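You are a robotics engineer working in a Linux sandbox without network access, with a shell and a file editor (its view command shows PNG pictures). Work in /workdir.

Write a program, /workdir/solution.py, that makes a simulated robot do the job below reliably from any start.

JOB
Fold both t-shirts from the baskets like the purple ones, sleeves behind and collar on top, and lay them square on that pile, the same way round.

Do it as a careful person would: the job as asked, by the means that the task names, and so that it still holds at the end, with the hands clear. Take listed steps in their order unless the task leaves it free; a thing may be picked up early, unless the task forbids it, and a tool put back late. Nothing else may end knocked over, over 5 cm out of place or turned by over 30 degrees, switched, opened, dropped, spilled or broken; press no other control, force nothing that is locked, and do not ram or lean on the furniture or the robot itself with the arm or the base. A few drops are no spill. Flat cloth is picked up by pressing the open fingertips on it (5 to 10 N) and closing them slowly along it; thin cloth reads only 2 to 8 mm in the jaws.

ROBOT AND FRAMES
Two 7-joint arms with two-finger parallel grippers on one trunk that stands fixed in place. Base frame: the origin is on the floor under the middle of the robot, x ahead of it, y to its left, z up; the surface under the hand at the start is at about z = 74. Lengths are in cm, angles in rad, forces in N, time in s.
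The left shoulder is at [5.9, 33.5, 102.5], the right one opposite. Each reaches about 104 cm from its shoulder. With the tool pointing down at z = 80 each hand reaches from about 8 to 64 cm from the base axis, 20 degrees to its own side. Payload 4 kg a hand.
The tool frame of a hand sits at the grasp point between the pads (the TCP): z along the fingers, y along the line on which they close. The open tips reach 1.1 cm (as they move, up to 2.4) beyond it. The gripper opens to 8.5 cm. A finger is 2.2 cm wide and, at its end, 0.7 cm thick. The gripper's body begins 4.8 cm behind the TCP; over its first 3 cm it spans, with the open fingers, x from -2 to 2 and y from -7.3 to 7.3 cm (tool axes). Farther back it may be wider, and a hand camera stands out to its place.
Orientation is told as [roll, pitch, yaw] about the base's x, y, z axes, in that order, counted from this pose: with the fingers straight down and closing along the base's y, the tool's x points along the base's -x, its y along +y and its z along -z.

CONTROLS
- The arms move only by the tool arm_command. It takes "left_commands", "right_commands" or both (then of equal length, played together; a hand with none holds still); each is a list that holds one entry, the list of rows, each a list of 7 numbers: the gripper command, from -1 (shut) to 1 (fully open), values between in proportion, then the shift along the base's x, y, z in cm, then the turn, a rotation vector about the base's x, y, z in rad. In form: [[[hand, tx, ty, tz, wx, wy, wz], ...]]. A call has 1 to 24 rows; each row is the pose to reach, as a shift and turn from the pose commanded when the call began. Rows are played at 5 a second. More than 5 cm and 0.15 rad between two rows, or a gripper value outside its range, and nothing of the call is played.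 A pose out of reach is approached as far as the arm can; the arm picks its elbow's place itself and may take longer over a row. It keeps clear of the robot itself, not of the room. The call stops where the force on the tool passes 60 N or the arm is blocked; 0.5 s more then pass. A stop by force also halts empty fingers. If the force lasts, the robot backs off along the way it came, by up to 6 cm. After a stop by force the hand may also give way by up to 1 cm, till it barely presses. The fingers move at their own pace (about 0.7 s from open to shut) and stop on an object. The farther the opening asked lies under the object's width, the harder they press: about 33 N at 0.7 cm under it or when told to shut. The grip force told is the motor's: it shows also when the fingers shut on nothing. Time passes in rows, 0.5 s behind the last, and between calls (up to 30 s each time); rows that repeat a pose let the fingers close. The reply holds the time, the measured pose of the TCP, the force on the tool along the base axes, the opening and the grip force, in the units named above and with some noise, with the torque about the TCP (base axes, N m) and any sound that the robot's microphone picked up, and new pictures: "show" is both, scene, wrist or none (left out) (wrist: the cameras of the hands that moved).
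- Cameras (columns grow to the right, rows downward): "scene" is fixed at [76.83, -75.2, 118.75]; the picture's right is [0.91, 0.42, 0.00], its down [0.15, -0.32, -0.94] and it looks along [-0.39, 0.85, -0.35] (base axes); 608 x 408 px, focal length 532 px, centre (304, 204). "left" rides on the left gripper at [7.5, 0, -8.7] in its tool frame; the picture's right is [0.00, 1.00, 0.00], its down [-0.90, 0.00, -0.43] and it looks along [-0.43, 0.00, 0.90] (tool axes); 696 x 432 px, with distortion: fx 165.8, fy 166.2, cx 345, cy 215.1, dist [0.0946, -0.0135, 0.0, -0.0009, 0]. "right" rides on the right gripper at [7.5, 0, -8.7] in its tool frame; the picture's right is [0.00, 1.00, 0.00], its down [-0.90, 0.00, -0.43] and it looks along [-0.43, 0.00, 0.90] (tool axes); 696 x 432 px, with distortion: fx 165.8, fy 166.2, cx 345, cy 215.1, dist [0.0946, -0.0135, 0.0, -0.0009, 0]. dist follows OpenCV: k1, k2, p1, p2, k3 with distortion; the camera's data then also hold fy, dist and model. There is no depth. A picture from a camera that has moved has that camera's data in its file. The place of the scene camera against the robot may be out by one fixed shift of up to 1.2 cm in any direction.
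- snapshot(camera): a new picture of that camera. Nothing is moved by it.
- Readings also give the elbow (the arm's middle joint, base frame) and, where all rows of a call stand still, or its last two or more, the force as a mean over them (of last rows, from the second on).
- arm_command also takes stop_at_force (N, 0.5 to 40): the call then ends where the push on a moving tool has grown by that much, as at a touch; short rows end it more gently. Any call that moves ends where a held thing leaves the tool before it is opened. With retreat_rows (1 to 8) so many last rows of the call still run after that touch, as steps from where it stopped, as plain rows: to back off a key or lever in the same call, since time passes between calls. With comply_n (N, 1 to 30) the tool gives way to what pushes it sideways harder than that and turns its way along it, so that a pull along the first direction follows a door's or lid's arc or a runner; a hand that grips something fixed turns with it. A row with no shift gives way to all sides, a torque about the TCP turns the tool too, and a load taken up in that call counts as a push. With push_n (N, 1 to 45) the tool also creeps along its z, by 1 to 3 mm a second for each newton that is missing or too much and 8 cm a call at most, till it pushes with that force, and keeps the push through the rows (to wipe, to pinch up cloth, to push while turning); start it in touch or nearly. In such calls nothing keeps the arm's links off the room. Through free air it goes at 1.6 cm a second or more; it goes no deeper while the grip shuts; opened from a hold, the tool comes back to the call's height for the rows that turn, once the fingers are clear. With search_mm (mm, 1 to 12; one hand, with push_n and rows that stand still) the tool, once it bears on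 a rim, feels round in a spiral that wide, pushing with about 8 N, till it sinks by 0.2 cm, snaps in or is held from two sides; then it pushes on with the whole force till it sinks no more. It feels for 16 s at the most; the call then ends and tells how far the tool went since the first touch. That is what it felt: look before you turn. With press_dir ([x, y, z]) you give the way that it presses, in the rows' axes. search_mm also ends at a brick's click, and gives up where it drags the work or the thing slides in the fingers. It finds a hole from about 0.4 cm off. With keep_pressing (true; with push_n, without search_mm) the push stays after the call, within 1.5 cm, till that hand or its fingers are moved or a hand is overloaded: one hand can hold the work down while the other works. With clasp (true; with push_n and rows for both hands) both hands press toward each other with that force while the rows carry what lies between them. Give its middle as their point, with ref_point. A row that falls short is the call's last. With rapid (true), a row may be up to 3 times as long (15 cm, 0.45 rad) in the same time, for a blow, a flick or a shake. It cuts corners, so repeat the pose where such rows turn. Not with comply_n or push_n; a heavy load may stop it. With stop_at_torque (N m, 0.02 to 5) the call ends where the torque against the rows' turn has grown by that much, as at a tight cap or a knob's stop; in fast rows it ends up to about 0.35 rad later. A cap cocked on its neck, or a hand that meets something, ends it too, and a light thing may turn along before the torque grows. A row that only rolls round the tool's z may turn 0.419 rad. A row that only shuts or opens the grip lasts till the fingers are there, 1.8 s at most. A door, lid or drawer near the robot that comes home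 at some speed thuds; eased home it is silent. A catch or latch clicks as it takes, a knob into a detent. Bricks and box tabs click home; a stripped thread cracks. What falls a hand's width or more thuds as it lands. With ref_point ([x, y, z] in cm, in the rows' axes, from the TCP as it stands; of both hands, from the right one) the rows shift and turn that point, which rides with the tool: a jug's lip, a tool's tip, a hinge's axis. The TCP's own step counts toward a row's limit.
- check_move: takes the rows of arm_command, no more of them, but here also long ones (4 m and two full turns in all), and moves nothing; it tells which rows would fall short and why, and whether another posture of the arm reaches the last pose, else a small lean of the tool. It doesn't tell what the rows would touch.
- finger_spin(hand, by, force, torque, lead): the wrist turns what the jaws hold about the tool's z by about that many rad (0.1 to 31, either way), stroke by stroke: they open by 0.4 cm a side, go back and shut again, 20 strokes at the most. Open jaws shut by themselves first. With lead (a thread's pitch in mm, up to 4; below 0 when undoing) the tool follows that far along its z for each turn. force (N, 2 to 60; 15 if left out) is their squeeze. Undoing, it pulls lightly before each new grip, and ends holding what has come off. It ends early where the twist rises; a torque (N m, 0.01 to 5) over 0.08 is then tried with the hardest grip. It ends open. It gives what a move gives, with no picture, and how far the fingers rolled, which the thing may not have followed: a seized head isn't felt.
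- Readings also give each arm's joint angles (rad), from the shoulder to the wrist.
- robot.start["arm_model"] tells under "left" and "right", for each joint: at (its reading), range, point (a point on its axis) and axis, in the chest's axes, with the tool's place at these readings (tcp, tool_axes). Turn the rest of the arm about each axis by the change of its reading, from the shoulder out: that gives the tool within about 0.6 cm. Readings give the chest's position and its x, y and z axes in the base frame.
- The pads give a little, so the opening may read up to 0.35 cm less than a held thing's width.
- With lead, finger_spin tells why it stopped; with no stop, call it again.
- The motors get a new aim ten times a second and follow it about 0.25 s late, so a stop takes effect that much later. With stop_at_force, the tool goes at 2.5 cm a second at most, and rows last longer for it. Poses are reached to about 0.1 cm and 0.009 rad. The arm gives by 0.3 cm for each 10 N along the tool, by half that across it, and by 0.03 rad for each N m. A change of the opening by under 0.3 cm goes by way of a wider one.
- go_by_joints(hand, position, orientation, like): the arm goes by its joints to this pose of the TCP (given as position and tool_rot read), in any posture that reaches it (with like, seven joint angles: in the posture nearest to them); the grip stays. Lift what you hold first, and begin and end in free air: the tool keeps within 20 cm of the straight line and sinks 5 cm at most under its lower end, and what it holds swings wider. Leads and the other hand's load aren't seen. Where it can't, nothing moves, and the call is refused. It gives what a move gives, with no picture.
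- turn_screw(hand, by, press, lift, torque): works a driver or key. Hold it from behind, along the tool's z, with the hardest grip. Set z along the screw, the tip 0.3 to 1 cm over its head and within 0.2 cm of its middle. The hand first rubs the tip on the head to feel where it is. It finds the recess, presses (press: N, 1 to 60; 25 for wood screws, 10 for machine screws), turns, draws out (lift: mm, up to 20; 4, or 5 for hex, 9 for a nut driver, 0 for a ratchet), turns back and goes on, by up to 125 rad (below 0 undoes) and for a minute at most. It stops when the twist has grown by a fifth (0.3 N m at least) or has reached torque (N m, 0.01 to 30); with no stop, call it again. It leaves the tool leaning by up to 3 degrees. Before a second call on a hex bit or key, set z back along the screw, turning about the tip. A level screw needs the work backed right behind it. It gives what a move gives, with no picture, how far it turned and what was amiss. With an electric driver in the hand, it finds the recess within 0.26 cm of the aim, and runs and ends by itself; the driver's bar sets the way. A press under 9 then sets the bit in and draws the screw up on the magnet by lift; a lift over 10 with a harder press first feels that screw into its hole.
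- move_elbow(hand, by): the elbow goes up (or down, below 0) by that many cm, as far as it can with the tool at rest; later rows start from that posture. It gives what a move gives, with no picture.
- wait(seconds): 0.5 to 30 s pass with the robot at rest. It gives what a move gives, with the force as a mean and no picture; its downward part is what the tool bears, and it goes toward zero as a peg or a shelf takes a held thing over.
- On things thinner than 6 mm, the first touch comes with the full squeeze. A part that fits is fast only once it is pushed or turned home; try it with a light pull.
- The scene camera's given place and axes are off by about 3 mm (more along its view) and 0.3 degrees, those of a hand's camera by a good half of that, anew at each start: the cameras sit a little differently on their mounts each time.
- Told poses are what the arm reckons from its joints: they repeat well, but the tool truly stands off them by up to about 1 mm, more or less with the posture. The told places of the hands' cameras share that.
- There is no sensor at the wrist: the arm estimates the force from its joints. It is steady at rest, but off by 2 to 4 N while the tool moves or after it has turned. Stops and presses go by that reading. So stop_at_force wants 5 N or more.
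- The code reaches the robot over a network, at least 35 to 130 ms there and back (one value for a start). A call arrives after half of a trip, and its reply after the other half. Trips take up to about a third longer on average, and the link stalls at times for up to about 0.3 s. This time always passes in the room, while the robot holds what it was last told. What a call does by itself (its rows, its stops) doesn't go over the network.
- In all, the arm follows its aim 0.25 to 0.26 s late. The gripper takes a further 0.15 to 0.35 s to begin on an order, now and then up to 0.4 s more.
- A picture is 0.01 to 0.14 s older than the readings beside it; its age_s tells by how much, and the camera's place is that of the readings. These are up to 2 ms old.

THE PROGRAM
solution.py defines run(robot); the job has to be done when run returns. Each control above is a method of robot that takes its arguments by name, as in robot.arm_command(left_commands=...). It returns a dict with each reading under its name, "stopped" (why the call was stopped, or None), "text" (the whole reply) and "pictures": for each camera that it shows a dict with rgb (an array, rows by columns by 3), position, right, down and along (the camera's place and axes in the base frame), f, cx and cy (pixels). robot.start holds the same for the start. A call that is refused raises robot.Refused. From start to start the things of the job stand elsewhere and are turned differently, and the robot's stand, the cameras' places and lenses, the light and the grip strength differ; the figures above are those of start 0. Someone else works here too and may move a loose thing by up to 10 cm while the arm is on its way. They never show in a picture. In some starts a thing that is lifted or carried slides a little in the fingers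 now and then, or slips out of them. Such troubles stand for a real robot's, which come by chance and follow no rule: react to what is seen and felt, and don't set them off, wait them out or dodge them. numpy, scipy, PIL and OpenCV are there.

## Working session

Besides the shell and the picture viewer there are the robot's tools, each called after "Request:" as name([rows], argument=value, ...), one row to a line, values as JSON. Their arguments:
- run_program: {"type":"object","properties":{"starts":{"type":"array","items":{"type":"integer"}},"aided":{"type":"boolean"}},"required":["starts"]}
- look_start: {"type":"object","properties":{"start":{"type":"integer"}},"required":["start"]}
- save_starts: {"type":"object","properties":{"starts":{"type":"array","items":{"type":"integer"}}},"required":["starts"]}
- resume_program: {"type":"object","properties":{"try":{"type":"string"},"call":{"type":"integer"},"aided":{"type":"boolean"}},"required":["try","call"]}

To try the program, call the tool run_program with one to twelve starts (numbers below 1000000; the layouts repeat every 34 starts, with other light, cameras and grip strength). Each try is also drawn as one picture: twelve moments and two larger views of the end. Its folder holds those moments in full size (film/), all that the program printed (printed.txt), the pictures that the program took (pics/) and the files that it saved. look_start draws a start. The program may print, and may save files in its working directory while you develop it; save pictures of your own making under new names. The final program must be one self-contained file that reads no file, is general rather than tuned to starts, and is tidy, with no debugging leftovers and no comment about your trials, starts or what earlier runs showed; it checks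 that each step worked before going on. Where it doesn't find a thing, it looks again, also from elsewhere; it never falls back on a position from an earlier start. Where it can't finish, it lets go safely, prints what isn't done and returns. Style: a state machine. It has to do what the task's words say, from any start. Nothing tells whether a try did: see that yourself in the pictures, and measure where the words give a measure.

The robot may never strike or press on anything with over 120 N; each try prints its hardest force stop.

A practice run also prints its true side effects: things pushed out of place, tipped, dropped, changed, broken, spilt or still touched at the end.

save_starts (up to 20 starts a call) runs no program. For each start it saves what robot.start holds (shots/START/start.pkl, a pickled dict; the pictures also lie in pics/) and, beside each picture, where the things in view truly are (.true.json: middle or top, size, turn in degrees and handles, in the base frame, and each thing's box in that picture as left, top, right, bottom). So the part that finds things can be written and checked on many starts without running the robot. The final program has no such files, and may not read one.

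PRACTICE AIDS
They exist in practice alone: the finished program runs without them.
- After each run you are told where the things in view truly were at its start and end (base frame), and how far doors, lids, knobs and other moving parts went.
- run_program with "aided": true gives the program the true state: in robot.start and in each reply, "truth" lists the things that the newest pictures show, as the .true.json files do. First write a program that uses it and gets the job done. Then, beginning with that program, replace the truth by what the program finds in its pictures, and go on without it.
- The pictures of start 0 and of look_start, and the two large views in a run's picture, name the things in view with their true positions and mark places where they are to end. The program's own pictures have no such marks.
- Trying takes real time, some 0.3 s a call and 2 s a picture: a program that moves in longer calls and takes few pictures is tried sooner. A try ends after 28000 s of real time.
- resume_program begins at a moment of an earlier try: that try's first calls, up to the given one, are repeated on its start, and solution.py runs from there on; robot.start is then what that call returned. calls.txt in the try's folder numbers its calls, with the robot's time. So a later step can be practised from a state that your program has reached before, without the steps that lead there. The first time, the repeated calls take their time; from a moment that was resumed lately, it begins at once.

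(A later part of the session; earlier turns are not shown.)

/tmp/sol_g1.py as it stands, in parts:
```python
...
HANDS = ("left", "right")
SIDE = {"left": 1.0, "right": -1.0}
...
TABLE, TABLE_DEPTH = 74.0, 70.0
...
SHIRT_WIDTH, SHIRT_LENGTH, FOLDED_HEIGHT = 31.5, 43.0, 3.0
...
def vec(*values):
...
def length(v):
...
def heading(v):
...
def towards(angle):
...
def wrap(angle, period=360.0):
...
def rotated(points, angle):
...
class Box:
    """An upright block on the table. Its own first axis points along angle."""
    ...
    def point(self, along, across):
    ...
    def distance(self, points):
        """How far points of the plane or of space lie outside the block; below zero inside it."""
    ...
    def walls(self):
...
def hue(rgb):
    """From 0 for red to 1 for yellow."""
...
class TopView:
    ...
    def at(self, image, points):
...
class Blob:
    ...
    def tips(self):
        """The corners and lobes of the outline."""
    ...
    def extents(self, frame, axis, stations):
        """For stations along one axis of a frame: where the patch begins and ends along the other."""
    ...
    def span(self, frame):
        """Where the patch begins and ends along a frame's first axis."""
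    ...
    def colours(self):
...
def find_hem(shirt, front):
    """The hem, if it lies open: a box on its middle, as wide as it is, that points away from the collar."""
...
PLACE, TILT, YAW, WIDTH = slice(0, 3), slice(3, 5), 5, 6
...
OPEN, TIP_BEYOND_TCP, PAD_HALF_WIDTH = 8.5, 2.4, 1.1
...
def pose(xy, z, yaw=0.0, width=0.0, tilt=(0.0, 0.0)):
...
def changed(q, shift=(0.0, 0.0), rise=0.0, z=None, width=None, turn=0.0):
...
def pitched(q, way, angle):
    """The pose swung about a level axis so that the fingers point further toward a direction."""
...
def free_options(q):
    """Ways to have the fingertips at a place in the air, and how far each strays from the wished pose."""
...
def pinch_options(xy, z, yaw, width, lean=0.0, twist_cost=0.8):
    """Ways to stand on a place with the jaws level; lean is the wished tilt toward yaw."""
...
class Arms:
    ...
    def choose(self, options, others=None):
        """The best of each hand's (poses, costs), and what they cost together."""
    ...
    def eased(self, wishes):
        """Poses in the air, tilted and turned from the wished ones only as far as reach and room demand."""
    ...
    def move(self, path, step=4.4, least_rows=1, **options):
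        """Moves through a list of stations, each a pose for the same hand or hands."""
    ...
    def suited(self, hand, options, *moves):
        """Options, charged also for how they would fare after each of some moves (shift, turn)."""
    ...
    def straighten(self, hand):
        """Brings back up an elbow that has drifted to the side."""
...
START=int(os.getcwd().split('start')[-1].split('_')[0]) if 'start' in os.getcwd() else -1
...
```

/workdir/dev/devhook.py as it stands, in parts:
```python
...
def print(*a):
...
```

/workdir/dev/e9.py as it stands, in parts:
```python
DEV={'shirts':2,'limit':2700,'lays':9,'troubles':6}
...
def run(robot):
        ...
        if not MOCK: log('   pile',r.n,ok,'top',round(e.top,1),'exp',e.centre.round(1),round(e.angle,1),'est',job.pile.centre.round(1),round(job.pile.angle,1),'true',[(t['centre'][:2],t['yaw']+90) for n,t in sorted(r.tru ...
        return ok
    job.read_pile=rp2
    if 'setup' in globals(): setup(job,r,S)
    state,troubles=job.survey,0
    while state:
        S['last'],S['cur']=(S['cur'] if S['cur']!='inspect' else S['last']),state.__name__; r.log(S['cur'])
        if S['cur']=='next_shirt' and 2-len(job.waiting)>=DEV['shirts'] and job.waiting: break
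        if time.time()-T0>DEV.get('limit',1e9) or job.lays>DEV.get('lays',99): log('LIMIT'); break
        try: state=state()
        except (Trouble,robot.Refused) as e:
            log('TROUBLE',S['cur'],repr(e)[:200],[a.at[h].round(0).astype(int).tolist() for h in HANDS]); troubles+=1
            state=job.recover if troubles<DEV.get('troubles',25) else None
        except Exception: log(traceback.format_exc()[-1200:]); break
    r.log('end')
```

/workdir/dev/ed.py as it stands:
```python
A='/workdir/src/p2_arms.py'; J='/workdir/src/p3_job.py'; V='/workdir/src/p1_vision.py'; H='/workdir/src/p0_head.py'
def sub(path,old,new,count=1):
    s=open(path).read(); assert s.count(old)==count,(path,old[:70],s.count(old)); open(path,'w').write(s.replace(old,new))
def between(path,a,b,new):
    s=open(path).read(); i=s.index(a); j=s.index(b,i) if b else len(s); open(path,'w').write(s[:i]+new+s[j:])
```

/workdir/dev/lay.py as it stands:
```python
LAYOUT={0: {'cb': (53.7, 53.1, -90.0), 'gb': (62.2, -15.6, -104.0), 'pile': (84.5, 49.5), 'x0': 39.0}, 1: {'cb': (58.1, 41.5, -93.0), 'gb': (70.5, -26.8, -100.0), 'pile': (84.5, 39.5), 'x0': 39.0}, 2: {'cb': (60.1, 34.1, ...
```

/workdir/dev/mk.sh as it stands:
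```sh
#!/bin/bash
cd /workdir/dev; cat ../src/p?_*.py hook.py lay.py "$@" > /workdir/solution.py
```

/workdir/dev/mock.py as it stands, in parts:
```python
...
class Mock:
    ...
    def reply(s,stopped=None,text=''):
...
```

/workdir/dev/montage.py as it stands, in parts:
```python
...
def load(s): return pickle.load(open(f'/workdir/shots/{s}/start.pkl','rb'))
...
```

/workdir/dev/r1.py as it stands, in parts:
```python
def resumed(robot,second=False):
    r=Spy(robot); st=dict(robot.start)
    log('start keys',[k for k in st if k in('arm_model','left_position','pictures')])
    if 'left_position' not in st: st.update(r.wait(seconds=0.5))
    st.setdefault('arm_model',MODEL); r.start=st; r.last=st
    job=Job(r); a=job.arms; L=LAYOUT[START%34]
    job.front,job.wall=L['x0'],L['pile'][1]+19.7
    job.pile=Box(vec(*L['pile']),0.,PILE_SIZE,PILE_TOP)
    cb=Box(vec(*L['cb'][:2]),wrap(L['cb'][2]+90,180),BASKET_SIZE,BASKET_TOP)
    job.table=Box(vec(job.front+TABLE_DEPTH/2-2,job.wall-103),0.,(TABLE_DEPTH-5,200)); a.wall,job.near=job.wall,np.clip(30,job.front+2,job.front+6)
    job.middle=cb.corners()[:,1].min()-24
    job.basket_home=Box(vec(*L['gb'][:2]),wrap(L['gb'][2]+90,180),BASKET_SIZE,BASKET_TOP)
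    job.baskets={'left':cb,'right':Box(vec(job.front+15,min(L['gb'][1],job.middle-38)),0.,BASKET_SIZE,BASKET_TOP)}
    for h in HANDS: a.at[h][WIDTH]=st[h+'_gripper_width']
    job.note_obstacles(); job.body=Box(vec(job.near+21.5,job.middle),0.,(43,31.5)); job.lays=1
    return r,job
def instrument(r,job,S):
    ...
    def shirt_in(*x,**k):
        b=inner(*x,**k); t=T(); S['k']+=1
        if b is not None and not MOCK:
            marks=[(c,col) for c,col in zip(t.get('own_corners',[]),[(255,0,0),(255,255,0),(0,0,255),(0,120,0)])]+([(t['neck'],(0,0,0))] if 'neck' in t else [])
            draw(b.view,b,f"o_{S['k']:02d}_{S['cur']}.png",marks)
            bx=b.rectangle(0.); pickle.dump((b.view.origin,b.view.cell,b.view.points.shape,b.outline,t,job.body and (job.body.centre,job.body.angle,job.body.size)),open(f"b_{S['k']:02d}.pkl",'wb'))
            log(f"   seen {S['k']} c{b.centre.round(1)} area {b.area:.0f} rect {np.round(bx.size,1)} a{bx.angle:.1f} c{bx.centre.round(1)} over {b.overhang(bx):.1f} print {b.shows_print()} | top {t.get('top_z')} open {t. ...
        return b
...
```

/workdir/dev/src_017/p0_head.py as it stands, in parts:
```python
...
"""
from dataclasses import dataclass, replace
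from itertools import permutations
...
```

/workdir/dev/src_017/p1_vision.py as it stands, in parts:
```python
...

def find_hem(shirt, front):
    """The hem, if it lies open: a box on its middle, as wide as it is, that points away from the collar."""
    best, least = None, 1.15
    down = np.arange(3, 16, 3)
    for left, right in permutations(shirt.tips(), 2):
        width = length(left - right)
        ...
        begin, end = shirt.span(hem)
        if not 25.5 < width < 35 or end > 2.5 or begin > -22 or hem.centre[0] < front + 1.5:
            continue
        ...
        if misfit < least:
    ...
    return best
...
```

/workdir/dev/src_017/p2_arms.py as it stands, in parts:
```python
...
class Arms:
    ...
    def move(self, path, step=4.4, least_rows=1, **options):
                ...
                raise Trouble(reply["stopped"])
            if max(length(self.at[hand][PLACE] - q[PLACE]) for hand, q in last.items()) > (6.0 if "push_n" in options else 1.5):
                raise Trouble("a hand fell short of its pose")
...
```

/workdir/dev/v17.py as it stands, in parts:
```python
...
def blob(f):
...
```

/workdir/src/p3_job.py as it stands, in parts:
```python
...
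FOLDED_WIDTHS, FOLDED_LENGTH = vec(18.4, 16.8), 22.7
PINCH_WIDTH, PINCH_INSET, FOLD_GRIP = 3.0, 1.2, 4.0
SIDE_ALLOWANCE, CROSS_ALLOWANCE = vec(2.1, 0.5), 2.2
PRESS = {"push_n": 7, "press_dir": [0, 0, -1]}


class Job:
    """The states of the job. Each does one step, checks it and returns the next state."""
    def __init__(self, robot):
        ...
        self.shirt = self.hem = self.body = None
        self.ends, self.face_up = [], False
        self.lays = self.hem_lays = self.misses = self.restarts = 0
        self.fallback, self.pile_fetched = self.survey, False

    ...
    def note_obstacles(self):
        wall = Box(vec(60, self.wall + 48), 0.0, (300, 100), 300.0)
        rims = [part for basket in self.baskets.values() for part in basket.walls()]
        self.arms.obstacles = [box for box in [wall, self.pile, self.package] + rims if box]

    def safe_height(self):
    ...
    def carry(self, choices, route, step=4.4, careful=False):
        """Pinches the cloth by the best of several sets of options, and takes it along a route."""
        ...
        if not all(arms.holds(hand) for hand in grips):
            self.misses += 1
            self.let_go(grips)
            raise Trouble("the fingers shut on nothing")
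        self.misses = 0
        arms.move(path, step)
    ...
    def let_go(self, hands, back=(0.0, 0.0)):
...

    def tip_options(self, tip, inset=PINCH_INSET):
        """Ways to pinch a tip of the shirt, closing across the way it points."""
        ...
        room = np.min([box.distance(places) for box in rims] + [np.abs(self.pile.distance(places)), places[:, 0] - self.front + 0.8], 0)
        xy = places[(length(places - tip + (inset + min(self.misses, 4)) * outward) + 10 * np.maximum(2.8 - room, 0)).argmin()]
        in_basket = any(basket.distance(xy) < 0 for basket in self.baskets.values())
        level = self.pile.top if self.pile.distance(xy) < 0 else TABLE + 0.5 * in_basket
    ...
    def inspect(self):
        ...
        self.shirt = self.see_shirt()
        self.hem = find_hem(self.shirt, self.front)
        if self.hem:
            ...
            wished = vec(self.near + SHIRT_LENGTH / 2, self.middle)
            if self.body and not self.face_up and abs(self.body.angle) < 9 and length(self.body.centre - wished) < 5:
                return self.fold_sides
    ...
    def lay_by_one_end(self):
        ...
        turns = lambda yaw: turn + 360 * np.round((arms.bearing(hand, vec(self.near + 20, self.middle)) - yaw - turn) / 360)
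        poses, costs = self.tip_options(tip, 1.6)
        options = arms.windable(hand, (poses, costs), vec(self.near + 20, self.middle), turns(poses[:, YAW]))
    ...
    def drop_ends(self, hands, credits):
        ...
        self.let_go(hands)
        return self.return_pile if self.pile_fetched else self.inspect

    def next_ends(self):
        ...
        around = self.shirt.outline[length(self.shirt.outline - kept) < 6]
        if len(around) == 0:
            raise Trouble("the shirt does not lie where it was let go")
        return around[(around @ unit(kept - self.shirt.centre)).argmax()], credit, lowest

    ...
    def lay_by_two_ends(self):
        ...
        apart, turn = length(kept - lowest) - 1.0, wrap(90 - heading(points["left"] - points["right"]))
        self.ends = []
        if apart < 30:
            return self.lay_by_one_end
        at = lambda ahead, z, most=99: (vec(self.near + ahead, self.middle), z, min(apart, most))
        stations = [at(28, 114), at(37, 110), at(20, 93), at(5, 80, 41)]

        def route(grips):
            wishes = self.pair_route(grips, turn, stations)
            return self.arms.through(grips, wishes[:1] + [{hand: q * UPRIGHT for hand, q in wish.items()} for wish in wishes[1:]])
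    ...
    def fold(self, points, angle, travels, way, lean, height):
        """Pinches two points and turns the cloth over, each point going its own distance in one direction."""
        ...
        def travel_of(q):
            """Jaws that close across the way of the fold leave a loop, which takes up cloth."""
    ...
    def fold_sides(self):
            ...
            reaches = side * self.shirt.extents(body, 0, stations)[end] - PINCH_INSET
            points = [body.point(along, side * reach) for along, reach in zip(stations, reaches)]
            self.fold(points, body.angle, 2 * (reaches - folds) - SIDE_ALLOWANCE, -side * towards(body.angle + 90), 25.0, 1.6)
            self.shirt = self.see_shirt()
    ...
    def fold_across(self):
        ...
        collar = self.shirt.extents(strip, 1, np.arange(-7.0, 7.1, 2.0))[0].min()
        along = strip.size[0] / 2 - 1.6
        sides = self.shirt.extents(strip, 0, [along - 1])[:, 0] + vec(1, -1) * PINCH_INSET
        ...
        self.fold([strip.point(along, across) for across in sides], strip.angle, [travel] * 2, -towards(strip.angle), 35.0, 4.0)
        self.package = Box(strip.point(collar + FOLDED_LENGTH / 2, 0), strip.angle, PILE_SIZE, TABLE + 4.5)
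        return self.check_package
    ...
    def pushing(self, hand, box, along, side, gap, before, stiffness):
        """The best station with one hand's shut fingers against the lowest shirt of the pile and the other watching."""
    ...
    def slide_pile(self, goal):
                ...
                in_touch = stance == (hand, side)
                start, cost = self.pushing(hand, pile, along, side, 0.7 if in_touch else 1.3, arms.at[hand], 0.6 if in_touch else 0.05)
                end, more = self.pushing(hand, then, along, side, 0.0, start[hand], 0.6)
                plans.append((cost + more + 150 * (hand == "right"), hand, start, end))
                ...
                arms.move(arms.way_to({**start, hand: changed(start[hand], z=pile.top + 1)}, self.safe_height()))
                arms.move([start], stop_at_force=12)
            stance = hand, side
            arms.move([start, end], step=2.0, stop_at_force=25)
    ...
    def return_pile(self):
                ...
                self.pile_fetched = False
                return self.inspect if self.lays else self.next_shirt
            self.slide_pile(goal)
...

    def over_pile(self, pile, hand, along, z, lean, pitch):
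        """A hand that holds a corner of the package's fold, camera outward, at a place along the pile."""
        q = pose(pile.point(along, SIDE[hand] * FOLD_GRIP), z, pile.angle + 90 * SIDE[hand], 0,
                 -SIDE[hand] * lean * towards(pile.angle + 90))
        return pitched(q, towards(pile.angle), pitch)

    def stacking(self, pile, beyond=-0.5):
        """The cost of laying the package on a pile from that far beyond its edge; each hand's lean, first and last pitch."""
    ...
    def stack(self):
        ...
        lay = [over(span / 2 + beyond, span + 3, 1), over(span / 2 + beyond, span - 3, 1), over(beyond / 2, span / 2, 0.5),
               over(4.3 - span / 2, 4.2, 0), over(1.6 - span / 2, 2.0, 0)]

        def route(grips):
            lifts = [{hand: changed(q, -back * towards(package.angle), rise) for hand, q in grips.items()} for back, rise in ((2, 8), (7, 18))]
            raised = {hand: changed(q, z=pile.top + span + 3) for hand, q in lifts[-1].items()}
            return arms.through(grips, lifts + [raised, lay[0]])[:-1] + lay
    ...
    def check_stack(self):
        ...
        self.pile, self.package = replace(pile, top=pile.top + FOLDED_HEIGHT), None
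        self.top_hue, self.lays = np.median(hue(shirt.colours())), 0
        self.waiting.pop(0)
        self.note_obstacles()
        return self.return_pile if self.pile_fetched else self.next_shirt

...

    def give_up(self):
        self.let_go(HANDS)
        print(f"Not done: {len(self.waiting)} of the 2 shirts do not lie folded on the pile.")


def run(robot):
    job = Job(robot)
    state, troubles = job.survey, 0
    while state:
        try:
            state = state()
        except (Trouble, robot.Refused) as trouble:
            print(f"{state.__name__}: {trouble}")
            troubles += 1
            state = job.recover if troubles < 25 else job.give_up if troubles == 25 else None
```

```bash
cd /workdir; grep -A12 "^\[fold_sides\]" runs/017_start501/log.txt | cut -c1-260 | tail -16; grep -B4 -A6 "^\[fold_sides\]" runs/017_start478/log.txt | cut -c1-260 | tail -12; python3 - <<'E'
import json,glob,sys
sys.path.insert(0,'dev')
from lay import LAYOUT
import numpy as np
for s in sorted(glob.glob('shots/*'))[:60]:
    n=int(s.split('/')[1]); 
    if n>=34: continue
    T={}
    for f in glob.glob(s+'/**/*.true.json',recursive=True):
        d=json.load(open(f)); d=d if isinstance(d,list) else d.get('things',d)
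        for t in d: T[t['name']]=t
    L=LAYOUT[n%34]
    print(n,L['x0'],'cb',L['cb'],'gb',L['gb'],[(k[:8],np.round(np.array(t['centre'][:2])-(L['x0'],L['cb'][1]),0).tolist(),t.get('size')) for k,t in T.items() if 'kit' in k or 'box' in k or 'leaf' in k][:3])
E
```

```text
   pile 87 True top 78.2 exp [84.  31.8] 0.0 est [84.7 32. ] 5.0 true [([86.5, 32.5], 4.0), ([85.3, 31.7], 6.0)]
   pile 90 True top 78.2 exp [84.  26.3] 1.0 est [84.5 26.5] 0.0 true [([86.2, 26.5], 0.0), ([85.1, 26.0], 3.0)]
--
[fold_sides] #170 t=385.9 real=3594 | [53.8, 13.2, 111.2] F[1.8, 0.5, -2.1] w8.53 | [53.7, -8.8, 111.3] F[-1.6, 0.8, -0.6] w8.53
   grips {'left': [53, 22, 74, 3, 0, -2, 3], 'right': [82, 17, 75, 37, 12, 18, 3]} end {'left': [52, 7, 76, 16, 4, -2, 0], 'right': [82, 8, 76, 38, 22, 14, 0]}
   seen 14 c[62.4 -0.5] area 1097 rect [42.2 25.6] a2.9 c[63.3  0.1] over 4.6 print False | top 77.3 open 0.72 neck [42.4, 3.7, 74.2]
   grips {'left': [81, -10, 75, 28, -11, -22, 3], 'right': [52, -15, 74, 0, 0, -2, 3]} end {'left': [82, -5, 76, 17, -68, -18, 0], 'right': [52, 2, 76, 0, -22, -2, 0]}
TROUBLE fold_sides Trouble('a hand fell short of its pose') [[81, -5, 82, 16, -68, -18, 4], [52, 2, 83, 2, -20, -2, 4]]
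[recover] #185 t=425.4 real=3853 | [80.8, -2.6, 83.3] F[3.2, -0.7, -4.9] w3.47 | [52.2, 2.4, 84.9] F[-1.7, -0.2, -1.3] w3.54
[inspect] #186 t=427.5 real=3864 | [80.8, -2.5, 90.9] F[3.2, -1.4, -2.0] w3.47 | [52.2, 2.4, 92.4] F[-1.2, 0.7, 2.3] w3.54
   seen 15 c[63.4  3.3] area 788 rect [43.  18.3] a-0.8 c[63.5  3.4] over 1.1 print False | top 77.7 open 0.52 neck [42.7, 2.8, 74.2]
[lay_by_one_end] #189 t=430.2 real=3870 | [53.6, 13.1, 111.3] F[1.6, 1.9, 1.3] w8.53 | [53.7, -8.8, 111.2] F[-1.1, 0.3, 1.1] w8.47
   grips {'right': [84, -5, 75, 35, -18, -27, 3]} end {'right': [46, 15, 76, 0, 0, 152, 0]}
[inspect] #199 t=459.6 real=4072 | [44.1, 44.9, 108.4] F[2.9, 1.5, -0.3] w8.53 | [45.8, 15.1, 85.8] F[1.4, 1.7, -3.9] w3.47
   seen 16 c[64.3  0.1] area 627 rect [35.  18.7] a-34.4 c[63.7  0.2] over 7.3 print True | top 80.2 open 0.42 neck [76.8, -12.3, 75.3]
[lay_by_two_ends] #202 t=465.6 real=4099 | [53.6, 13.3, 111.3] F[1.6, 0.7, -0.5] w8.53 | [53.6, -8.8, 111.3] F[1.3, 0.3, 0.1] w8.33
--
[lay_by_hem] #172 t=391.4 real=3758 | [59.2, 5.6, 111.1] F[-0.7, -0.5, -1.2] w8.52 | [59.2, -16.3, 111.3] F[-1.2, -1.0, -0.2] w8.52
   grips {'left': [75, 8, 75, 30, 2, 4, 3], 'right': [77, -19, 74, 24, 2, 4, 3]} end {'left': [89, 9, 76, 30, 0, 0, 0], 'right': [89, -20, 76, 24, 0, 0, 0]}
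[inspect] #179 t=414.2 real=3904 | [87.6, 9.0, 85.0] F[-0.1, 0.7, -0.1] w3.53 | [87.9, -19.7, 85.1] F[-0.3, 0.8, 0.7] w3.53
   seen 13 c[68.5 -5.8] area 1438 rect [41.1 32.9] a4.4 c[69.3 -5.5] over 6.5 print False | top 76.4 open 0.96 neck [48.0, -5.5, 74.2]
[fold_sides] #182 t=417.6 real=3912 | [59.1, 5.6, 111.2] F[0.6, -0.4, -0.5] w8.52 | [59.1, -16.4, 111.1] F[0.8, 0.1, -1.5] w8.52
   grips {'left': [59, 14, 74, 15, 0, 0, 3], 'right': [88, 9, 75, 41, 7, 10, 3]} end {'left': [58, -4, 76, 36, 19, -4, 0], 'right': [88, -2, 76, 43, 22, 3, 0]}
   seen 14 c[68.5 -9.5] area 1105 rect [41.1 26.1] a9.0 c[69.6 -8.9] over 5.7 print False | top 78.4 open 0.73 neck [48.1, -5.6, 74.2]
   grips {'left': [58, -28, 75, 12, -34, -70, 3], 'right': [87, -19, 74, 27, 0, 0, 3]} end {'left': [58, -8, 76, 12, -34, -70, 0], 'right': [87, -9, 76, 36, -15, 6, 0]}
TROUBLE fold_sides Trouble('a hand fell short of its pose') [[59, -29, 78, 12, -35, -71, 3], [87, -19, 76, 27, 0, 0, 3]]
[recover] #194 t=446.0 real=4097 | [58.0, -27.6, 79.4] F[-2.9, 4.6, 17.7] w3.19 | [86.3, -18.9, 77.7] F[-1.0, -1.5, -1.6] w3.05
TROUBLE recover Trouble('a hand fell short of its pose') [[58, -29, 83, 11, -37, -70, 4], [87, -19, 83, 27, 0, 0, 4]]
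0 39.0 cb (53.7, 53.1, -90.0) gb (62.2, -15.6, -104.0) []
1 39.0 cb (58.1, 41.5, -93.0) gb (70.5, -26.8, -100.0) []
10 44.0 cb (61.4, 48.6, -79.0) gb (60.7, -16.8, -77.0) []
11 24.0 cb (43.5, 36.1, -90.0) gb (56.9, -31.3, -69) []
12 29.0 cb (44.2, 51.6, -98.0) gb (49.9, -18.6, -89.0) []
13 39.0 cb (56.8, 60.9, -96.0) gb (66.1, -9.9, -83.0) []
14 39.0 cb (56.4, 42.3, -89.0) gb (72.2, -25.1, -110.0) []
15 19.0 cb (39.0, 70.8, -91.0) gb (44.2, -2.1, -94.0) []
16 34.0 cb (51.0, 59.7, -84.0) gb (60.3, -4.8, -98.0) []
17 44.0 cb (59.8, 56.5, -89.0) gb (81.2, -15.6, -116) []
18 49.0 cb (65.3, 51.8, -94.0) gb (85.7, -25.7, -87) []
19 39.0 cb (56.1, 60.9, -77.0) gb (69.9, -19.7, -106) []
2 44.0 cb (60.1, 34.1, -101.0) gb (60.1, -37.5, -82.0) []
20 39.0 cb (56.8, 41.3, -85.0) gb (70.2, -30.2, -69) []
21 44.0 cb (60.5, 44.5, -99.0) gb (80.2, -33.9, -74) []
22 24.0 cb (41.9, 37.0, -87.0) gb (48.6, -40.4, -96.0) []
23 24.0 cb (38.6, 36.3, -86.0) gb (41.5, -32.2, -95.0) []
24 34.0 cb (52.0, 47.9, -87.0) gb (48.3, -25.6, -92.0) []
25 39.0 cb (56.9, 40.4, -89.0) gb (74.7, -33.0, -63) []
26 34.0 cb (53.0, 63.3, -85.0) gb (53.6, -5.1, -102.0) []
27 44.0 cb (60.5, 34.2, -102.0) gb (82.0, -38.9, -118) []
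28 34.0 cb (52.5, 35.5, -94.0) gb (56.6, -28.3, -111.0) []
29 29.0 cb (44.8, 40.1, -90.0) gb (60.0, -38.7, -118) []
3 44.0 cb (60.5, 36.5, -92.0) gb (68.7, -34.6, -105) []
30 19.0 cb (36.9, 78.6, -81.0) gb (40.2, 9.9, -90.0) [('pink kit', [17.0, -97.0], None), ('pink kit', [17.0, -100.0], None), ('pink kit', [17.0, -102.0], None)]
31 24.0 cb (40.0, 35.1, -86.0) gb (44.3, -38.6, -101.0) []
32 44.0 cb (58.9, 55.4, -94.0) gb (72.3, -16.8, -76) []
33 24.0 cb (43.2, 34.9, -93.0) gb (47.7, -40.6, -67.0) []
4 24.0 cb (39.6, 34.6, -95.0) gb (49.6, -31.3, -102.0) []
5 34.0 cb (51.4, 38.2, -89.0) gb (56.6, -35.5, -89.0) []
6 44.0 cb (59.3, 62.0, -87.0) gb (68.5, -5.9, -84.0) []
7 19.0 cb (38.8, 71.0, -90.0) gb (35.8, 6.9, -88.0) []
8 44.0 cb (60.3, 64.1, -90) gb (71.6, -5.2, -92) []
9 39.0 cb (59.0, 33.0, -90.0) gb (69.2, -34.5, -121.0) []
```

```bash
cd /workdir/dev; cat t7.py; cat v17.py | head -30; cat mockall.sh
```

```text
import sys,glob,pickle,numpy as np
exec(''.join(open(f).read() for f in sorted(glob.glob('/workdir/src/p?_*.py')))); exec(open('/workdir/dev/lay.py').read())
np.set_printoptions(linewidth=200,precision=0,suppress=True)
class R: start=pickle.load(open('/workdir/shots/0/start.pkl','rb'))
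def make(n):
    job=Job(R); a=job.arms; L=LAYOUT[n]; job.front,job.wall=L['x0'],L['pile'][1]+19.7; job.pile=Box(vec(*L['pile']),0.,PILE_SIZE,PILE_TOP)
    cb=Box(vec(*L['cb'][:2]),wrap(L['cb'][2]+90,180),BASKET_SIZE,BASKET_TOP); a.wall,job.near=job.wall,np.clip(30,job.front+2,job.front+6); job.middle=cb.corners()[:,1].min()-24
    job.baskets={'left':cb,'right':Box(vec(job.front+15,min(L['gb'][1],job.middle-38)),0.,BASKET_SIZE,BASKET_TOP)}
    job.package=Box(vec(job.near+11,job.middle),0.,(22,17.6),TABLE+4.5); job.note_obstacles(); return job
if __name__=='__main__':
    job=make(4); a=job.arms; pile=job.pile; leans=np.arange(-35,46,5)
    for h in HANDS:
        low=np.array([job.over_pile(pile,h,-9,pile.top+3.5,l,55) for l in leans]); print(h,a.hindrance(h,low)[1]); print(heading(low[:,TILT]),a.bearing(h,low)[0])
    print(job.stacking(pile))
from lib import *
def blob(f):
    o,cell,shape,out,t,body=pickle.load(open(f,'rb'))
    v=TopView.__new__(TopView); v.cell=cell; v.origin=o; v.points=o+np.stack(np.meshgrid(np.arange(shape[0])*cell,np.arange(shape[1])*cell,indexing='ij'),-1)
    return Blob(v,np.rint((out-o)/cell).astype(np.int32)[:,None,::-1]),t,body and Box(*body)
if __name__=='__main__':
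  np.set_printoptions(linewidth=200,precision=1,suppress=True)
  for pre in sys.argv[1:]:
   for d in sorted(glob.glob(f'/workdir/runs/{pre}_start*')):
    fs=sorted(glob.glob(d+'/o_*.png'))
    for i,f in enumerate(fs):
        k=f.split('/o_')[1][:2]
        if 'fold_sides' in f and 'fold_sides' in fs[i-1]:
            b,t,body=blob(d+f'/b_{k}.pkl'); e=b.extents(body,0,np.array([-.42,-.33,-.2,0,.2,.44])*body.size[0]); print(d[-3:],k,'L%.1f'%body.size[0],'+',e[1],'-',-e[0],end='')
            if i+1==len(fs) or 'across' not in fs[i+1] and 'package' not in fs[i+1]: print()
        if 'fold_across' in f or 'check_package' in f:
            b,t,body=blob(d+f'/b_{k}.pkl'); r=b.rectangle(body.angle); print(' pkg',np.array(r.size),'over %.1f'%b.overhang(r),'top',t.get('top_z'))
#!/bin/bash
cd /workdir/dev; export OMP_NUM_THREADS=1 OPENBLAS_NUM_THREADS=1
echo "$@" | tr ' ' '\n' | xargs -P2 -I{} sh -c 'python3 mock.py {} 2>&1 | grep -v "^Both" | cut -c1-420; grep -h "TROUBLE\|Error" /tmp/mock_start{}/log.txt | cut -c1-200 | head -3'
```

```bash
cd /workdir; python3 - <<'E'
import json,glob,sys,pickle
sys.path.insert(0,'dev')
from lay import LAYOUT
import numpy as np
for n in (30,4,0,2,9,18,27,29):
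    fs=glob.glob(f'shots/{n}/**/*.true.json',recursive=True); T={}
    for f in fs:
        d=json.load(open(f)); d=d if isinstance(d,list) else d.get('things',d)
        for t in d: T[t['name']]=t
    L=LAYOUT[n]
    print(n,L['x0'],L['cb'],L['gb'],[(k[:14],np.round(np.array(t['centre'][:2])-(L['x0'],L['pile'][1]),0).tolist(),t.get('size')) for k,t in T.items() if 'shirt' not in k and 'basket' not in k and 'centre' in t][:6], L['pile'])
E
```

```text
30 19.0 (36.9, 78.6, -81.0) (40.2, 9.9, -90.0) [('pink kit box i', [17.0, -98.0], None), ('pink kit box w', [17.0, -100.0], None), ('pink kit box f', [17.0, -103.0], None), ('pink kit box l', [27.0, -103.0], None), ('pink kit box r', [7.0, -103.0], None), ('bead pot', [35.0, -104.0], [3.7, 3.7, 1.7])] (64.5, 79.5)
4 24.0 (39.6, 34.6, -95.0) (49.6, -31.3, -102.0) [] (69.5, 34.5)
0 39.0 (53.7, 53.1, -90.0) (62.2, -15.6, -104.0) [] (84.5, 49.5)
2 44.0 (60.1, 34.1, -101.0) (60.1, -37.5, -82.0) [] (89.5, 34.5)
9 39.0 (59.0, 33.0, -90.0) (69.2, -34.5, -121.0) [] (84.5, 29.5)
18 49.0 (65.3, 51.8, -94.0) (85.7, -25.7, -87) [] (94.5, 49.5)
27 44.0 (60.5, 34.2, -102.0) (82.0, -38.9, -118) [] (89.5, 34.5)
29 29.0 (44.8, 40.1, -90.0) (60.0, -38.7, -118) [] (74.5, 39.5)
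```

```bash
cd /workdir/dev; cp -r ../src src_019; python3 - <<'E'
from ed import *
# cross fold without a cuff
between(J,'        along = strip.size[0] / 2 - 1.6','        self.package = Box(strip.point(collar','''        along = strip.size[0] / 2 - PINCH_INSET
        sides = self.shirt.extents(strip, 0, [along - 1])[:, 0] + vec(3, -3)
        travel = 2 * (along - collar - FOLDED_LENGTH) - CROSS_ALLOWANCE
        self.fold([strip.point(along, across) for across in sides], strip.angle + 90, [travel] * 2, -towards(strip.angle), 35.0, 3.0)
''')
# fold: rank the orders by their end too
between(J,'        def route(grips):\n            travel = {hand: travel_of(q)','        self.ends = []\n        self.let_go(self.carry(choices','''        def turned_over(grips):
            return {hand: pitched(changed(q, way * travel_of(q), height), -way, max(lean + q[TILT] @ way, 0)) for hand, q in grips.items()}

        def route(grips):
            ends = arms.eased(turned_over(grips))
            arc = lambda hand, turned: changed(grips[hand] + (ends[hand] - grips[hand]) * (1 - np.cos(turned)) / 2,
                                               rise=0.36 * travel_of(grips[hand]) * np.sin(turned))
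            return [arms.eased({hand: arc(hand, turned) for hand in HANDS}) for turned in np.pi * np.arange(1, 6) / 6] + [ends]

        choices = []
        for order in permutations((0, 1)):
            options = {hand: arms.suited(hand, pinch_options(points[index], TABLE, angle, PINCH_WIDTH), (way * (travels[index] - 3), 0))
                       for hand, index in zip(HANDS, order)}
            at_end = arms.choose({hand: free_options(q) for hand, q in turned_over(arms.choose(options)[0]).items()})[1]
            choices.append({hand: (poses, costs + at_end / 2) for hand, (poses, costs) in options.items()})
''')
# sleeves near a basket
sub(J,'''            points = [body.point(along, side * reach) for along, reach in zip(stations, reaches)]
''','''            at = lambda reaches: body.centre + rotated(np.column_stack([stations, side * reaches]), body.angle)
            reaches -= np.clip(3.4 - self.room_at(at(reaches)), 0, 3)
''')
sub(J,'self.fold(points, body.angle, 2 *','self.fold(at(reaches), body.angle, 2 *')
sub(J,'''        rims = [part for basket in self.baskets.values() for part in basket.walls()]
        self.arms.obstacles = [box for box in [wall, self.pile, self.package] + rims if box]
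''','''        self.arms.obstacles = [box for box in [wall, self.pile, self.package] + self.rims() if box]

    def rims(self):
        return [part for basket in self.baskets.values() for part in basket.walls()]

    def room_at(self, places):
        """How far places lie from the baskets' walls, the pile's sides and the table's edge."""
        return np.min([np.abs(box.distance(places)) for box in self.rims() + [self.pile]] + [places[:, 0] - self.front + 0.8], 0)
''')
between(J,'        rims = [part for basket in self.baskets.values() for part in basket.walls()]\n        room =','        in_basket =','''        wished = tip - (inset + min(self.misses, 4)) * outward
        xy = places[(length(places - wished) + 10 * np.maximum(2.8 - self.room_at(places), 0)).argmin()]
''')
sub(J,'def tip_options(self, tip, inset=PINCH_INSET):','def tip_options(self, tip):')
sub(J,'(inset + min(self.misses, 4))','(TIP_INSET + min(self.misses, 4))')
sub(J,'self.tip_options(tip, 1.6)','self.tip_options(tip)')
sub(J,'PINCH_WIDTH, PINCH_INSET, FOLD_GRIP = 3.0, 1.2, 4.0','PINCH_WIDTH, PINCH_INSET, TIP_INSET, FOLD_GRIP = 3.0, 1.2, 1.7, 4.0')
# keep the ends after a miss
sub(J,'''        if len(around) == 0:
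            raise''','''        if len(around) == 0:
            self.ends = []
            raise''')
sub(J,'''        self.ends = []
        if apart < 30:''','''        if apart < 30:''')
sub(J,'''        self.ends = []
        if not holding or self.fallback in (self.make_room, self.tidy_up):
            self.let_go(HANDS)
            return self.fallback
''','''        self.ends = self.ends if self.misses == 1 else []
        if not holding or self.fallback in (self.make_room, self.tidy_up):
            with suppress(Trouble):
                self.let_go(HANDS)
            for hand in HANDS:
                with suppress(self.robot.Refused):
                    arms.straighten(hand)
            return self.fallback
''')
sub(H,'from dataclasses','from contextlib import suppress\nfrom dataclasses')
sub(A,'(6.0 if "push_n" in options else 1.5)','(6.0 if "push_n" in options else 2.5)')
# pile pushing
sub(J,'''                start, cost = self.pushing(hand, pile, along, side, 0.7 if in_touch else 1.3, arms.at[hand], 0.6 if in_touch else 0.05)
''','''                gap = 0.7 if in_touch else 1.3 + 1.2 * (side < 0) + min(self.misses, 3)
                start, cost = self.pushing(hand, pile, along, side, gap, arms.at[hand], 0.6 if in_touch else 0.05)
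''')
sub(J,'''                arms.move([start], stop_at_force=12)
''','''                self.misses += 1
                arms.move([start], stop_at_force=12)
                self.misses = 0
''')
sub(J,'return self.return_pile if self.pile_fetched else self.next_shirt','return self.return_pile')
# stack
between(J,'    def over_pile(','    def stacking(','''    def over_pile(self, pile, hand, along, z, lean, pitch):
        """A hand, camera outward, that holds the package's fold with the lower corner of its pads at a place over the pile."""
        way, corner = towards(pile.angle), PAD_HALF_WIDTH * np.sin(np.radians(abs(lean))) * towards(pitch)
        q = pose(pile.point(along, SIDE[hand] * FOLD_GRIP), z, pile.angle + 90 * SIDE[hand], 0, -SIDE[hand] * lean * rotated(way, 90.0))
        return changed(pitched(q, way, pitch), -corner[1] * way, corner[0])

''')
sub(J,'over(1.6 - span / 2, 2.0, 0)]','over(1.0 - span / 2, 2.0, 0)]')
sub(J,'raised = {hand: changed(q, z=pile.top + span + 3) for hand, q in lifts[-1].items()}','raised = {hand: changed(q, rise=pile.top + span - TABLE - 15) for hand, q in lifts[-1].items()}')
sub(J,'abs(self.body.angle) < 9 and length(self.body.centre - wished) < 5','abs(self.body.angle) < 8 and length((self.body.centre - wished) * (1, 1.3)) < 5')
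E
grep -n "fallback" ../src/p3_job.py; cat t8.py; python3 t8.py 4.0
```

```text
23:        self.fallback, self.pile_fetched = self.survey, False
157:        self.fallback = self.make_room
233:        self.fallback, self.ends = self.inspect, []
241:        self.fallback, self.lays = self.inspect, self.lays + 1
423:        self.fallback, place = self.check_package, self.package
436:        self.fallback, self.package, self.ends = self.start_over, None, []
522:        self.fallback, home = self.return_pile, self.pile_home
582:        self.fallback = self.check_stack
607:        self.fallback = self.tidy_up
618:        if not holding or self.fallback in (self.make_room, self.tidy_up):
624:            return self.fallback
628:        self.fallback = self.start_over
from t7 import *
import t7
def gap(a,qs):
    B={h:a.posture(h,qs[h][None])[0][0] for h in HANDS}; G=length(B['left'][BULKY,None]-B['right'][BULKY])-BALL_RADII[BULKY,None]-BALL_RADII[BULKY]; return G.min()
for g in map(float,sys.argv[1:]):
  t7.FOLD_GRIP=g
  for n in (7,4,12,5,0,2,18):
    job=make(n); a=job.arms; o=''
    for y in (30,20,10,0):
        p=replace(job.pile,centre=vec(job.pile.centre[0],y),top=81.2); c,st=job.stacking(p)
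        gs=[gap(a,{h:job.over_pile(p,h,al,p.top+r,st[h][0],st[h][k]) for h in HANDS}) for al,r,k in ((10.5,22,1),(-9,3.5,2))]
        o+=f" | y{y} {c:4.0f} {st['left']}{st['right']} gap {gs[0]:.1f} {gs[1]:.1f}"
    print(g,job.front,o)
4.0 19.0  | y30    6 [-5 55 35][40 55 55] gap 7.8 8.3 | y20    5 [ 5 55 35][35 55 55] gap 9.1 9.6 | y10    5 [10 55 35][30 55 55] gap 9.2 9.7 | y0    5 [10 55 55][20 55 45] gap 7.1 7.3
4.0 24.0  | y30    5 [-10  55  45][45 55 55] gap 7.6 7.8 | y20    3 [ 5 55 45][35 55 55] gap 9.1 9.2 | y10    3 [10 55 45][30 55 55] gap 9.2 9.3 | y0    1 [20 55 55][25 55 55] gap 10.3 10.3
4.0 29.0  | y30    5 [-5 55 55][40 65 55] gap 7.9 7.8 | y20    1 [ 5 55 55][35 55 55] gap 9.1 9.1 | y10    1 [10 55 55][30 55 55] gap 9.2 9.2 | y0    1 [15 55 55][20 55 55] gap 8.2 8.2
4.0 34.0  | y30    9 [-5 55 55][40 75 55] gap 8.3 7.8 | y20    4 [ 5 55 55][35 65 55] gap 9.2 9.1 | y10    1 [10 55 55][30 55 55] gap 9.2 9.2 | y0    1 [15 55 55][20 55 55] gap 8.2 8.2
4.0 39.0  | y30   95 [-5 55 55][35 95 55] gap 7.8 6.8 | y20    8 [ 5 55 55][30 75 55] gap 8.7 8.1 | y10    4 [10 55 55][25 65 55] gap 8.3 8.2 | y0    5 [15 65 55][20 65 55] gap 8.2 8.2
4.0 44.0  | y30  311 [-5 65 55][35 95 55] gap 7.8 6.8 | y20   58 [ 5 65 55][30 95 55] gap 9.2 8.1 | y10   11 [10 65 55][25 75 55] gap 8.3 8.2 | y0    9 [15 75 55][20 75 55] gap 8.2 8.2
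4.0 49.0  | y30  537 [-5 75 55][35 95 55] gap 7.4 6.8 | y20  290 [ 5 75 55][30 95 55] gap 8.7 8.1 | y10   86 [10 75 55][25 95 55] gap 8.8 8.2 | y0   19 [15 85 55][20 75 55] gap 8.4 8.2
```

```bash
cd /workdir/dev; cat lib.py | head -20; cat > v26.py <<'E'
from v17 import *
np.set_printoptions(linewidth=200,precision=1,suppress=True)
def scores(shirt):
    out=[]; down=np.arange(3,16,3)
    for left,right in permutations(shirt.tips(),2):
        width=length(left-right); hem=Box((left+right)/2,wrap(heading(left-right)-90),(0.0,width)); begin,end=shirt.span(hem)
        if not 23<width<37 or end>5 or begin>-20: continue
        flank=width/2+(SHIRT_WIDTH-width)/2*down/down[-1]
        model=[hem.point(0,a) for a in np.linspace(-.5,.5,12)*width]+[hem.point(-d,s*a) for d,a in zip(down,flank) for s in(-1,1)]
        out.append((length(np.array(model)[:,None]-shirt.outline).min(1).mean()+0.08*abs(width-30.5),width,end,begin,left,right))
    return sorted(out,key=lambda o:o[0])
rows=[]
for pre in sys.argv[1:]:
  for d in sorted(glob.glob(f'/workdir/runs/{pre}_start*')):
    for f in sorted(glob.glob(d+'/o_*.png')):
        if 'two_ends' not in f and 'hem' not in f and 'one_end' not in f: continue
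        k=f.split('/o_')[1][:2]
        try: b,t,body=blob(d+f'/b_{k}.pkl')
        except Exception: continue
        if 'own_corners' not in t: continue
        c=np.array(t['own_corners'])[:2,:2]; s=scores(b)
        if not s: continue
        s=s[0]; err=min(max(length(c[0]-s[4]),length(c[1]-s[5])),max(length(c[1]-s[4]),length(c[0]-s[5])))
        if 0.7<s[0]<2.2 or (err>4 and s[0]<1.2): rows.append((s[0],d[-12:],k,'w%.1f end%.1f beg%.0f err %.1f'%(s[1],s[2],s[3],err)))
for r in sorted(rows): print('%.2f'%r[0],*r[1:])
E
python3 v26.py 014 015 016 017
```

```text
import glob,pickle,time,sys,os
sys.path.insert(0,'/workdir/dev')
exec(''.join(open(f).read() for f in sorted(glob.glob('/workdir/src/p?_*.py'))))
from cam import loadpic
exec(open('/workdir/dev/lay.py').read())
def img(view,S=None,layer=None):
    out=np.zeros(view.rgb.shape[1:],np.float32)
    for k in range(len(view.rgb))[::-1] if layer is None else [layer]: out[view.seen[k]]=view.rgb[k][view.seen[k]]
    return np.ascontiguousarray(out.clip(0,255).astype(np.uint8)[::-1,::-1,::-1])
def px(view,p):
    c=(np.asarray(p)[...,:2]-view.origin)/view.cell; H,W=view.points.shape[:2]
    return np.rint(np.stack([W-1-c[...,1],H-1-c[...,0]],-1)).astype(np.int32)
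def dot(im,view,p,col,r=3): cv2.circle(im,tuple(int(v) for v in px(view,p)),r,col,-1)
def poly(im,view,P,col,closed=True): cv2.polylines(im,[px(view,P)],closed,col,1)
def sheet(ims,cols,S=None,out='/workdir/view/a.jpg'):
    if S: ims=[cv2.resize(i,(S,S),interpolation=cv2.INTER_AREA) for i in ims]
    while len(ims)%cols: ims.append(np.zeros_like(ims[0]))
    cv2.imwrite(out,np.vstack([np.hstack(ims[i:i+cols]) for i in range(0,len(ims),cols)]),[cv2.IMWRITE_JPEG_QUALITY,90])
def label(im,t,y=12): cv2.putText(im,str(t),(2,y),0,0.42,(0,0,255),1)
def call_pics(d):
0.32 016_start446 09 w30.0 end0.0 beg-40 err 4.3
0.41 016_start473 09 w30.0 end0.4 beg-38 err 5.0
0.70 017_start494 15 w29.3 end1.2 beg-41 err 1.9
0.72 016_start450 03 w30.2 end1.3 beg-29 err 0.7
0.74 017_start484 15 w28.8 end1.3 beg-35 err 2.4
0.75 016_start444 09 w29.5 end0.7 beg-38 err 4.6
0.82 017_start488 03 w30.7 end1.7 beg-35 err 0.5
0.84 017_start484 14 w29.6 end1.8 beg-42 err 1.5
0.85 017_start494 14 w28.3 end0.1 beg-36 err 1.0
0.86 016_start444 08 w31.7 end1.5 beg-22 err 15.1
0.87 017_start480 13 w30.0 end1.9 beg-30 err 0.7
0.88 017_start478 03 w30.3 end1.7 beg-29 err 0.6
0.89 016_start472 03 w28.4 end0.8 beg-34 err 2.7
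0.89 017_start492 12 w30.3 end1.0 beg-29 err 31.8
0.90 017_start508 03 w29.7 end1.7 beg-28 err 1.0
0.98 017_start484 03 w31.2 end2.1 beg-35 err 0.4
0.99 016_start469 03 w30.5 end2.2 beg-27 err 0.6
1.00 017_start484 13 w29.3 end1.6 beg-33 err 2.8
1.00 017_start476 03 w30.9 end2.3 beg-31 err 0.9
1.04 016_start460 03 w27.2 end0.6 beg-37 err 3.4
1.05 016_start454 03 w28.0 end1.7 beg-28 err 1.8
1.08 016_start446 04 w34.3 end0.5 beg-35 err 34.1
1.12 017_start484 11 w30.5 end0.2 beg-35 err 13.7
1.21 017_start483 03 w26.7 end0.7 beg-39 err 3.8
1.24 016_start444 07 w30.1 end1.3 beg-22 err 28.4
1.31 016_start446 03 w29.7 end3.8 beg-31 err 29.4
1.32 016_start449 10 w24.4 end2.2 beg-26 err 27.0
1.38 016_start465 04 w33.4 end0.5 beg-29 err 34.4
1.39 017_start501 17 w26.2 end0.3 beg-43 err 1.8
1.41 017_start494 10 w23.9 end0.8 beg-38 err 3.4
1.42 017_start478 18 w27.1 end2.0 beg-43 err 3.3
1.44 017_start480 04 w29.2 end0.4 beg-42 err 19.3
1.58 017_start476 14 w25.0 end1.2 beg-30 err 31.9
1.60 017_start492 02 w34.5 end0.9 beg-20 err 17.8
1.64 017_start494 11 w31.2 end1.3 beg-43 err 9.8
1.64 017_start508 14 w25.6 end0.7 beg-39 err 10.3
1.65 017_start501 02 w34.0 end0.9 beg-21 err 23.4
1.66 016_start473 05 w30.9 end3.4 beg-37 err 41.6
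1.66 017_start478 17 w25.9 end0.3 beg-42 err 0.7
1.66 016_start465 03 w28.7 end0.2 beg-30 err 29.9
1.69 016_start449 11 w28.9 end1.1 beg-24 err 20.1
1.71 017_start480 12 w35.3 end1.5 beg-21 err 19.4
1.71 017_start506 11 w30.1 end2.6 beg-39 err 40.5
1.73 017_start506 12 w36.9 end1.3 beg-40 err 20.0
1.80 017_start492 14 w35.3 end0.2 beg-42 err 22.1
1.81 017_start508 02 w33.7 end1.1 beg-21 err 21.4
1.83 016_start460 12 w27.4 end3.9 beg-29 err 25.3
1.90 017_start484 12 w37.0 end1.5 beg-34 err 20.2
1.96 016_start473 06 w33.4 end1.9 beg-37 err 17.1
1.99 017_start484 17 w27.5 end1.7 beg-43 err 42.2
2.00 017_start476 13 w30.3 end3.9 beg-38 err 41.2
2.00 016_start446 05 w32.3 end0.3 beg-31 err 35.1
2.03 017_start508 13 w30.4 end2.5 beg-36 err 38.9
2.14 017_start483 06 w33.0 end0.3 beg-42 err 18.1
2.14 017_start492 13 w31.7 end0.1 beg-33 err 33.8
```

```bash
cd /workdir/dev; python3 - <<'E'
from ed import *
sub(V,'def find_hem(shirt, front):','def find_hem(shirt, front, tolerance):')
sub(V,'best, least = None, 1.15','best, least = None, tolerance')
sub(V,'end > 2.5 or begin > -22','end > 2.8 or begin > -24')
sub(J,'find_hem(self.shirt, self.front)','find_hem(self.shirt, self.front, 1.15 if self.hem_lays else 1.45)')
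sub(J,'''        self.ends, self.face_up = [], False
        self.lays = self.hem_lays = self.misses = self.restarts = 0
''','''        self.ends, self.face_up, self.begun = [], False, False
        self.hem_lays = self.misses = self.restarts = 0
''')
sub(J,'''        self.fallback, self.ends = self.inspect, []
        self.lays = self.hem_lays = self.restarts = 0
''','''        self.fallback, self.ends, self.begun = self.inspect, [], True
        self.hem_lays = self.restarts = 0
''')
sub(J,'''        self.fallback, self.lays = self.inspect, self.lays + 1
        if self.lays > 45:
''','''        self.fallback = self.inspect
        if self.arms.reply["time"] > TIME_LIMIT:
''')
sub(J,'self.inspect if self.lays else','self.inspect if self.begun else')
sub(J,'self.top_hue, self.lays = np.median(hue(shirt.colours())), 0','self.top_hue, self.begun = np.median(hue(shirt.colours())), False')
sub(J,'PRESS = {"push_n": 7, "press_dir": [0, 0, -1]}\n','PRESS = {"push_n": 7, "press_dir": [0, 0, -1]}\nTIME_LIMIT, TROUBLE_LIMIT = 1300, 25\n')
between(J,'    def give_up(self):','','''    def give_up(self):
        self.fallback = None
        with suppress(Trouble, self.robot.Refused):
            self.let_go(HANDS)
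        print(f"Not done: {len(self.waiting)} of the 2 shirts still to be folded and stacked.")
        if self.basket_home:
            print("Not done: the right-hand basket is not back in its place" + ", nor is the pile." * self.pile_fetched)


def run(robot):
    job = Job(robot)
    state, troubles = job.survey, 0
    while state:
        try:
            state = state()
        except (Trouble, robot.Refused) as trouble:
            print(f"{state.__name__}: {trouble}")
            troubles += 1
            state = job.recover if troubles < TROUBLE_LIMIT else job.give_up
''')
sub(J,'        self.fallback = None\n        with suppress','        with suppress')
sub('e9.py',"or job.lays>DEV.get('lays',99)","")
sub('r1.py',"job.lays=1","job.begun=True")
E
cat > x3.py <<'E'

DEV.update(limit=7300,troubles=12)
if START in (517,519,537,533,526,512): FOLD_GRIP=5.5
E
./mk.sh e9.py x2.py x3.py; ./mockall.sh 18 7 4 27 2 30
```

```text
7 t 366 calls 164 j2 {33: -0.13, 106: -0.12} gbj 12 [] wall {}
18 t 413 calls 189 j2 {} gbj 17 [] wall {}
4 t 315 calls 137 j2 {16: -0.03, 33: -0.01, 92: -0.03} gbj 4 [] wall {}
27 t 352 calls 158 j2 {} gbj 9 [] wall {}
2 t 351 calls 160 j2 {} gbj 11 [] wall {}
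30 t 382 calls 170 j2 {33: -0.02, 108: -0.02} gbj 13 [] wall {}
```

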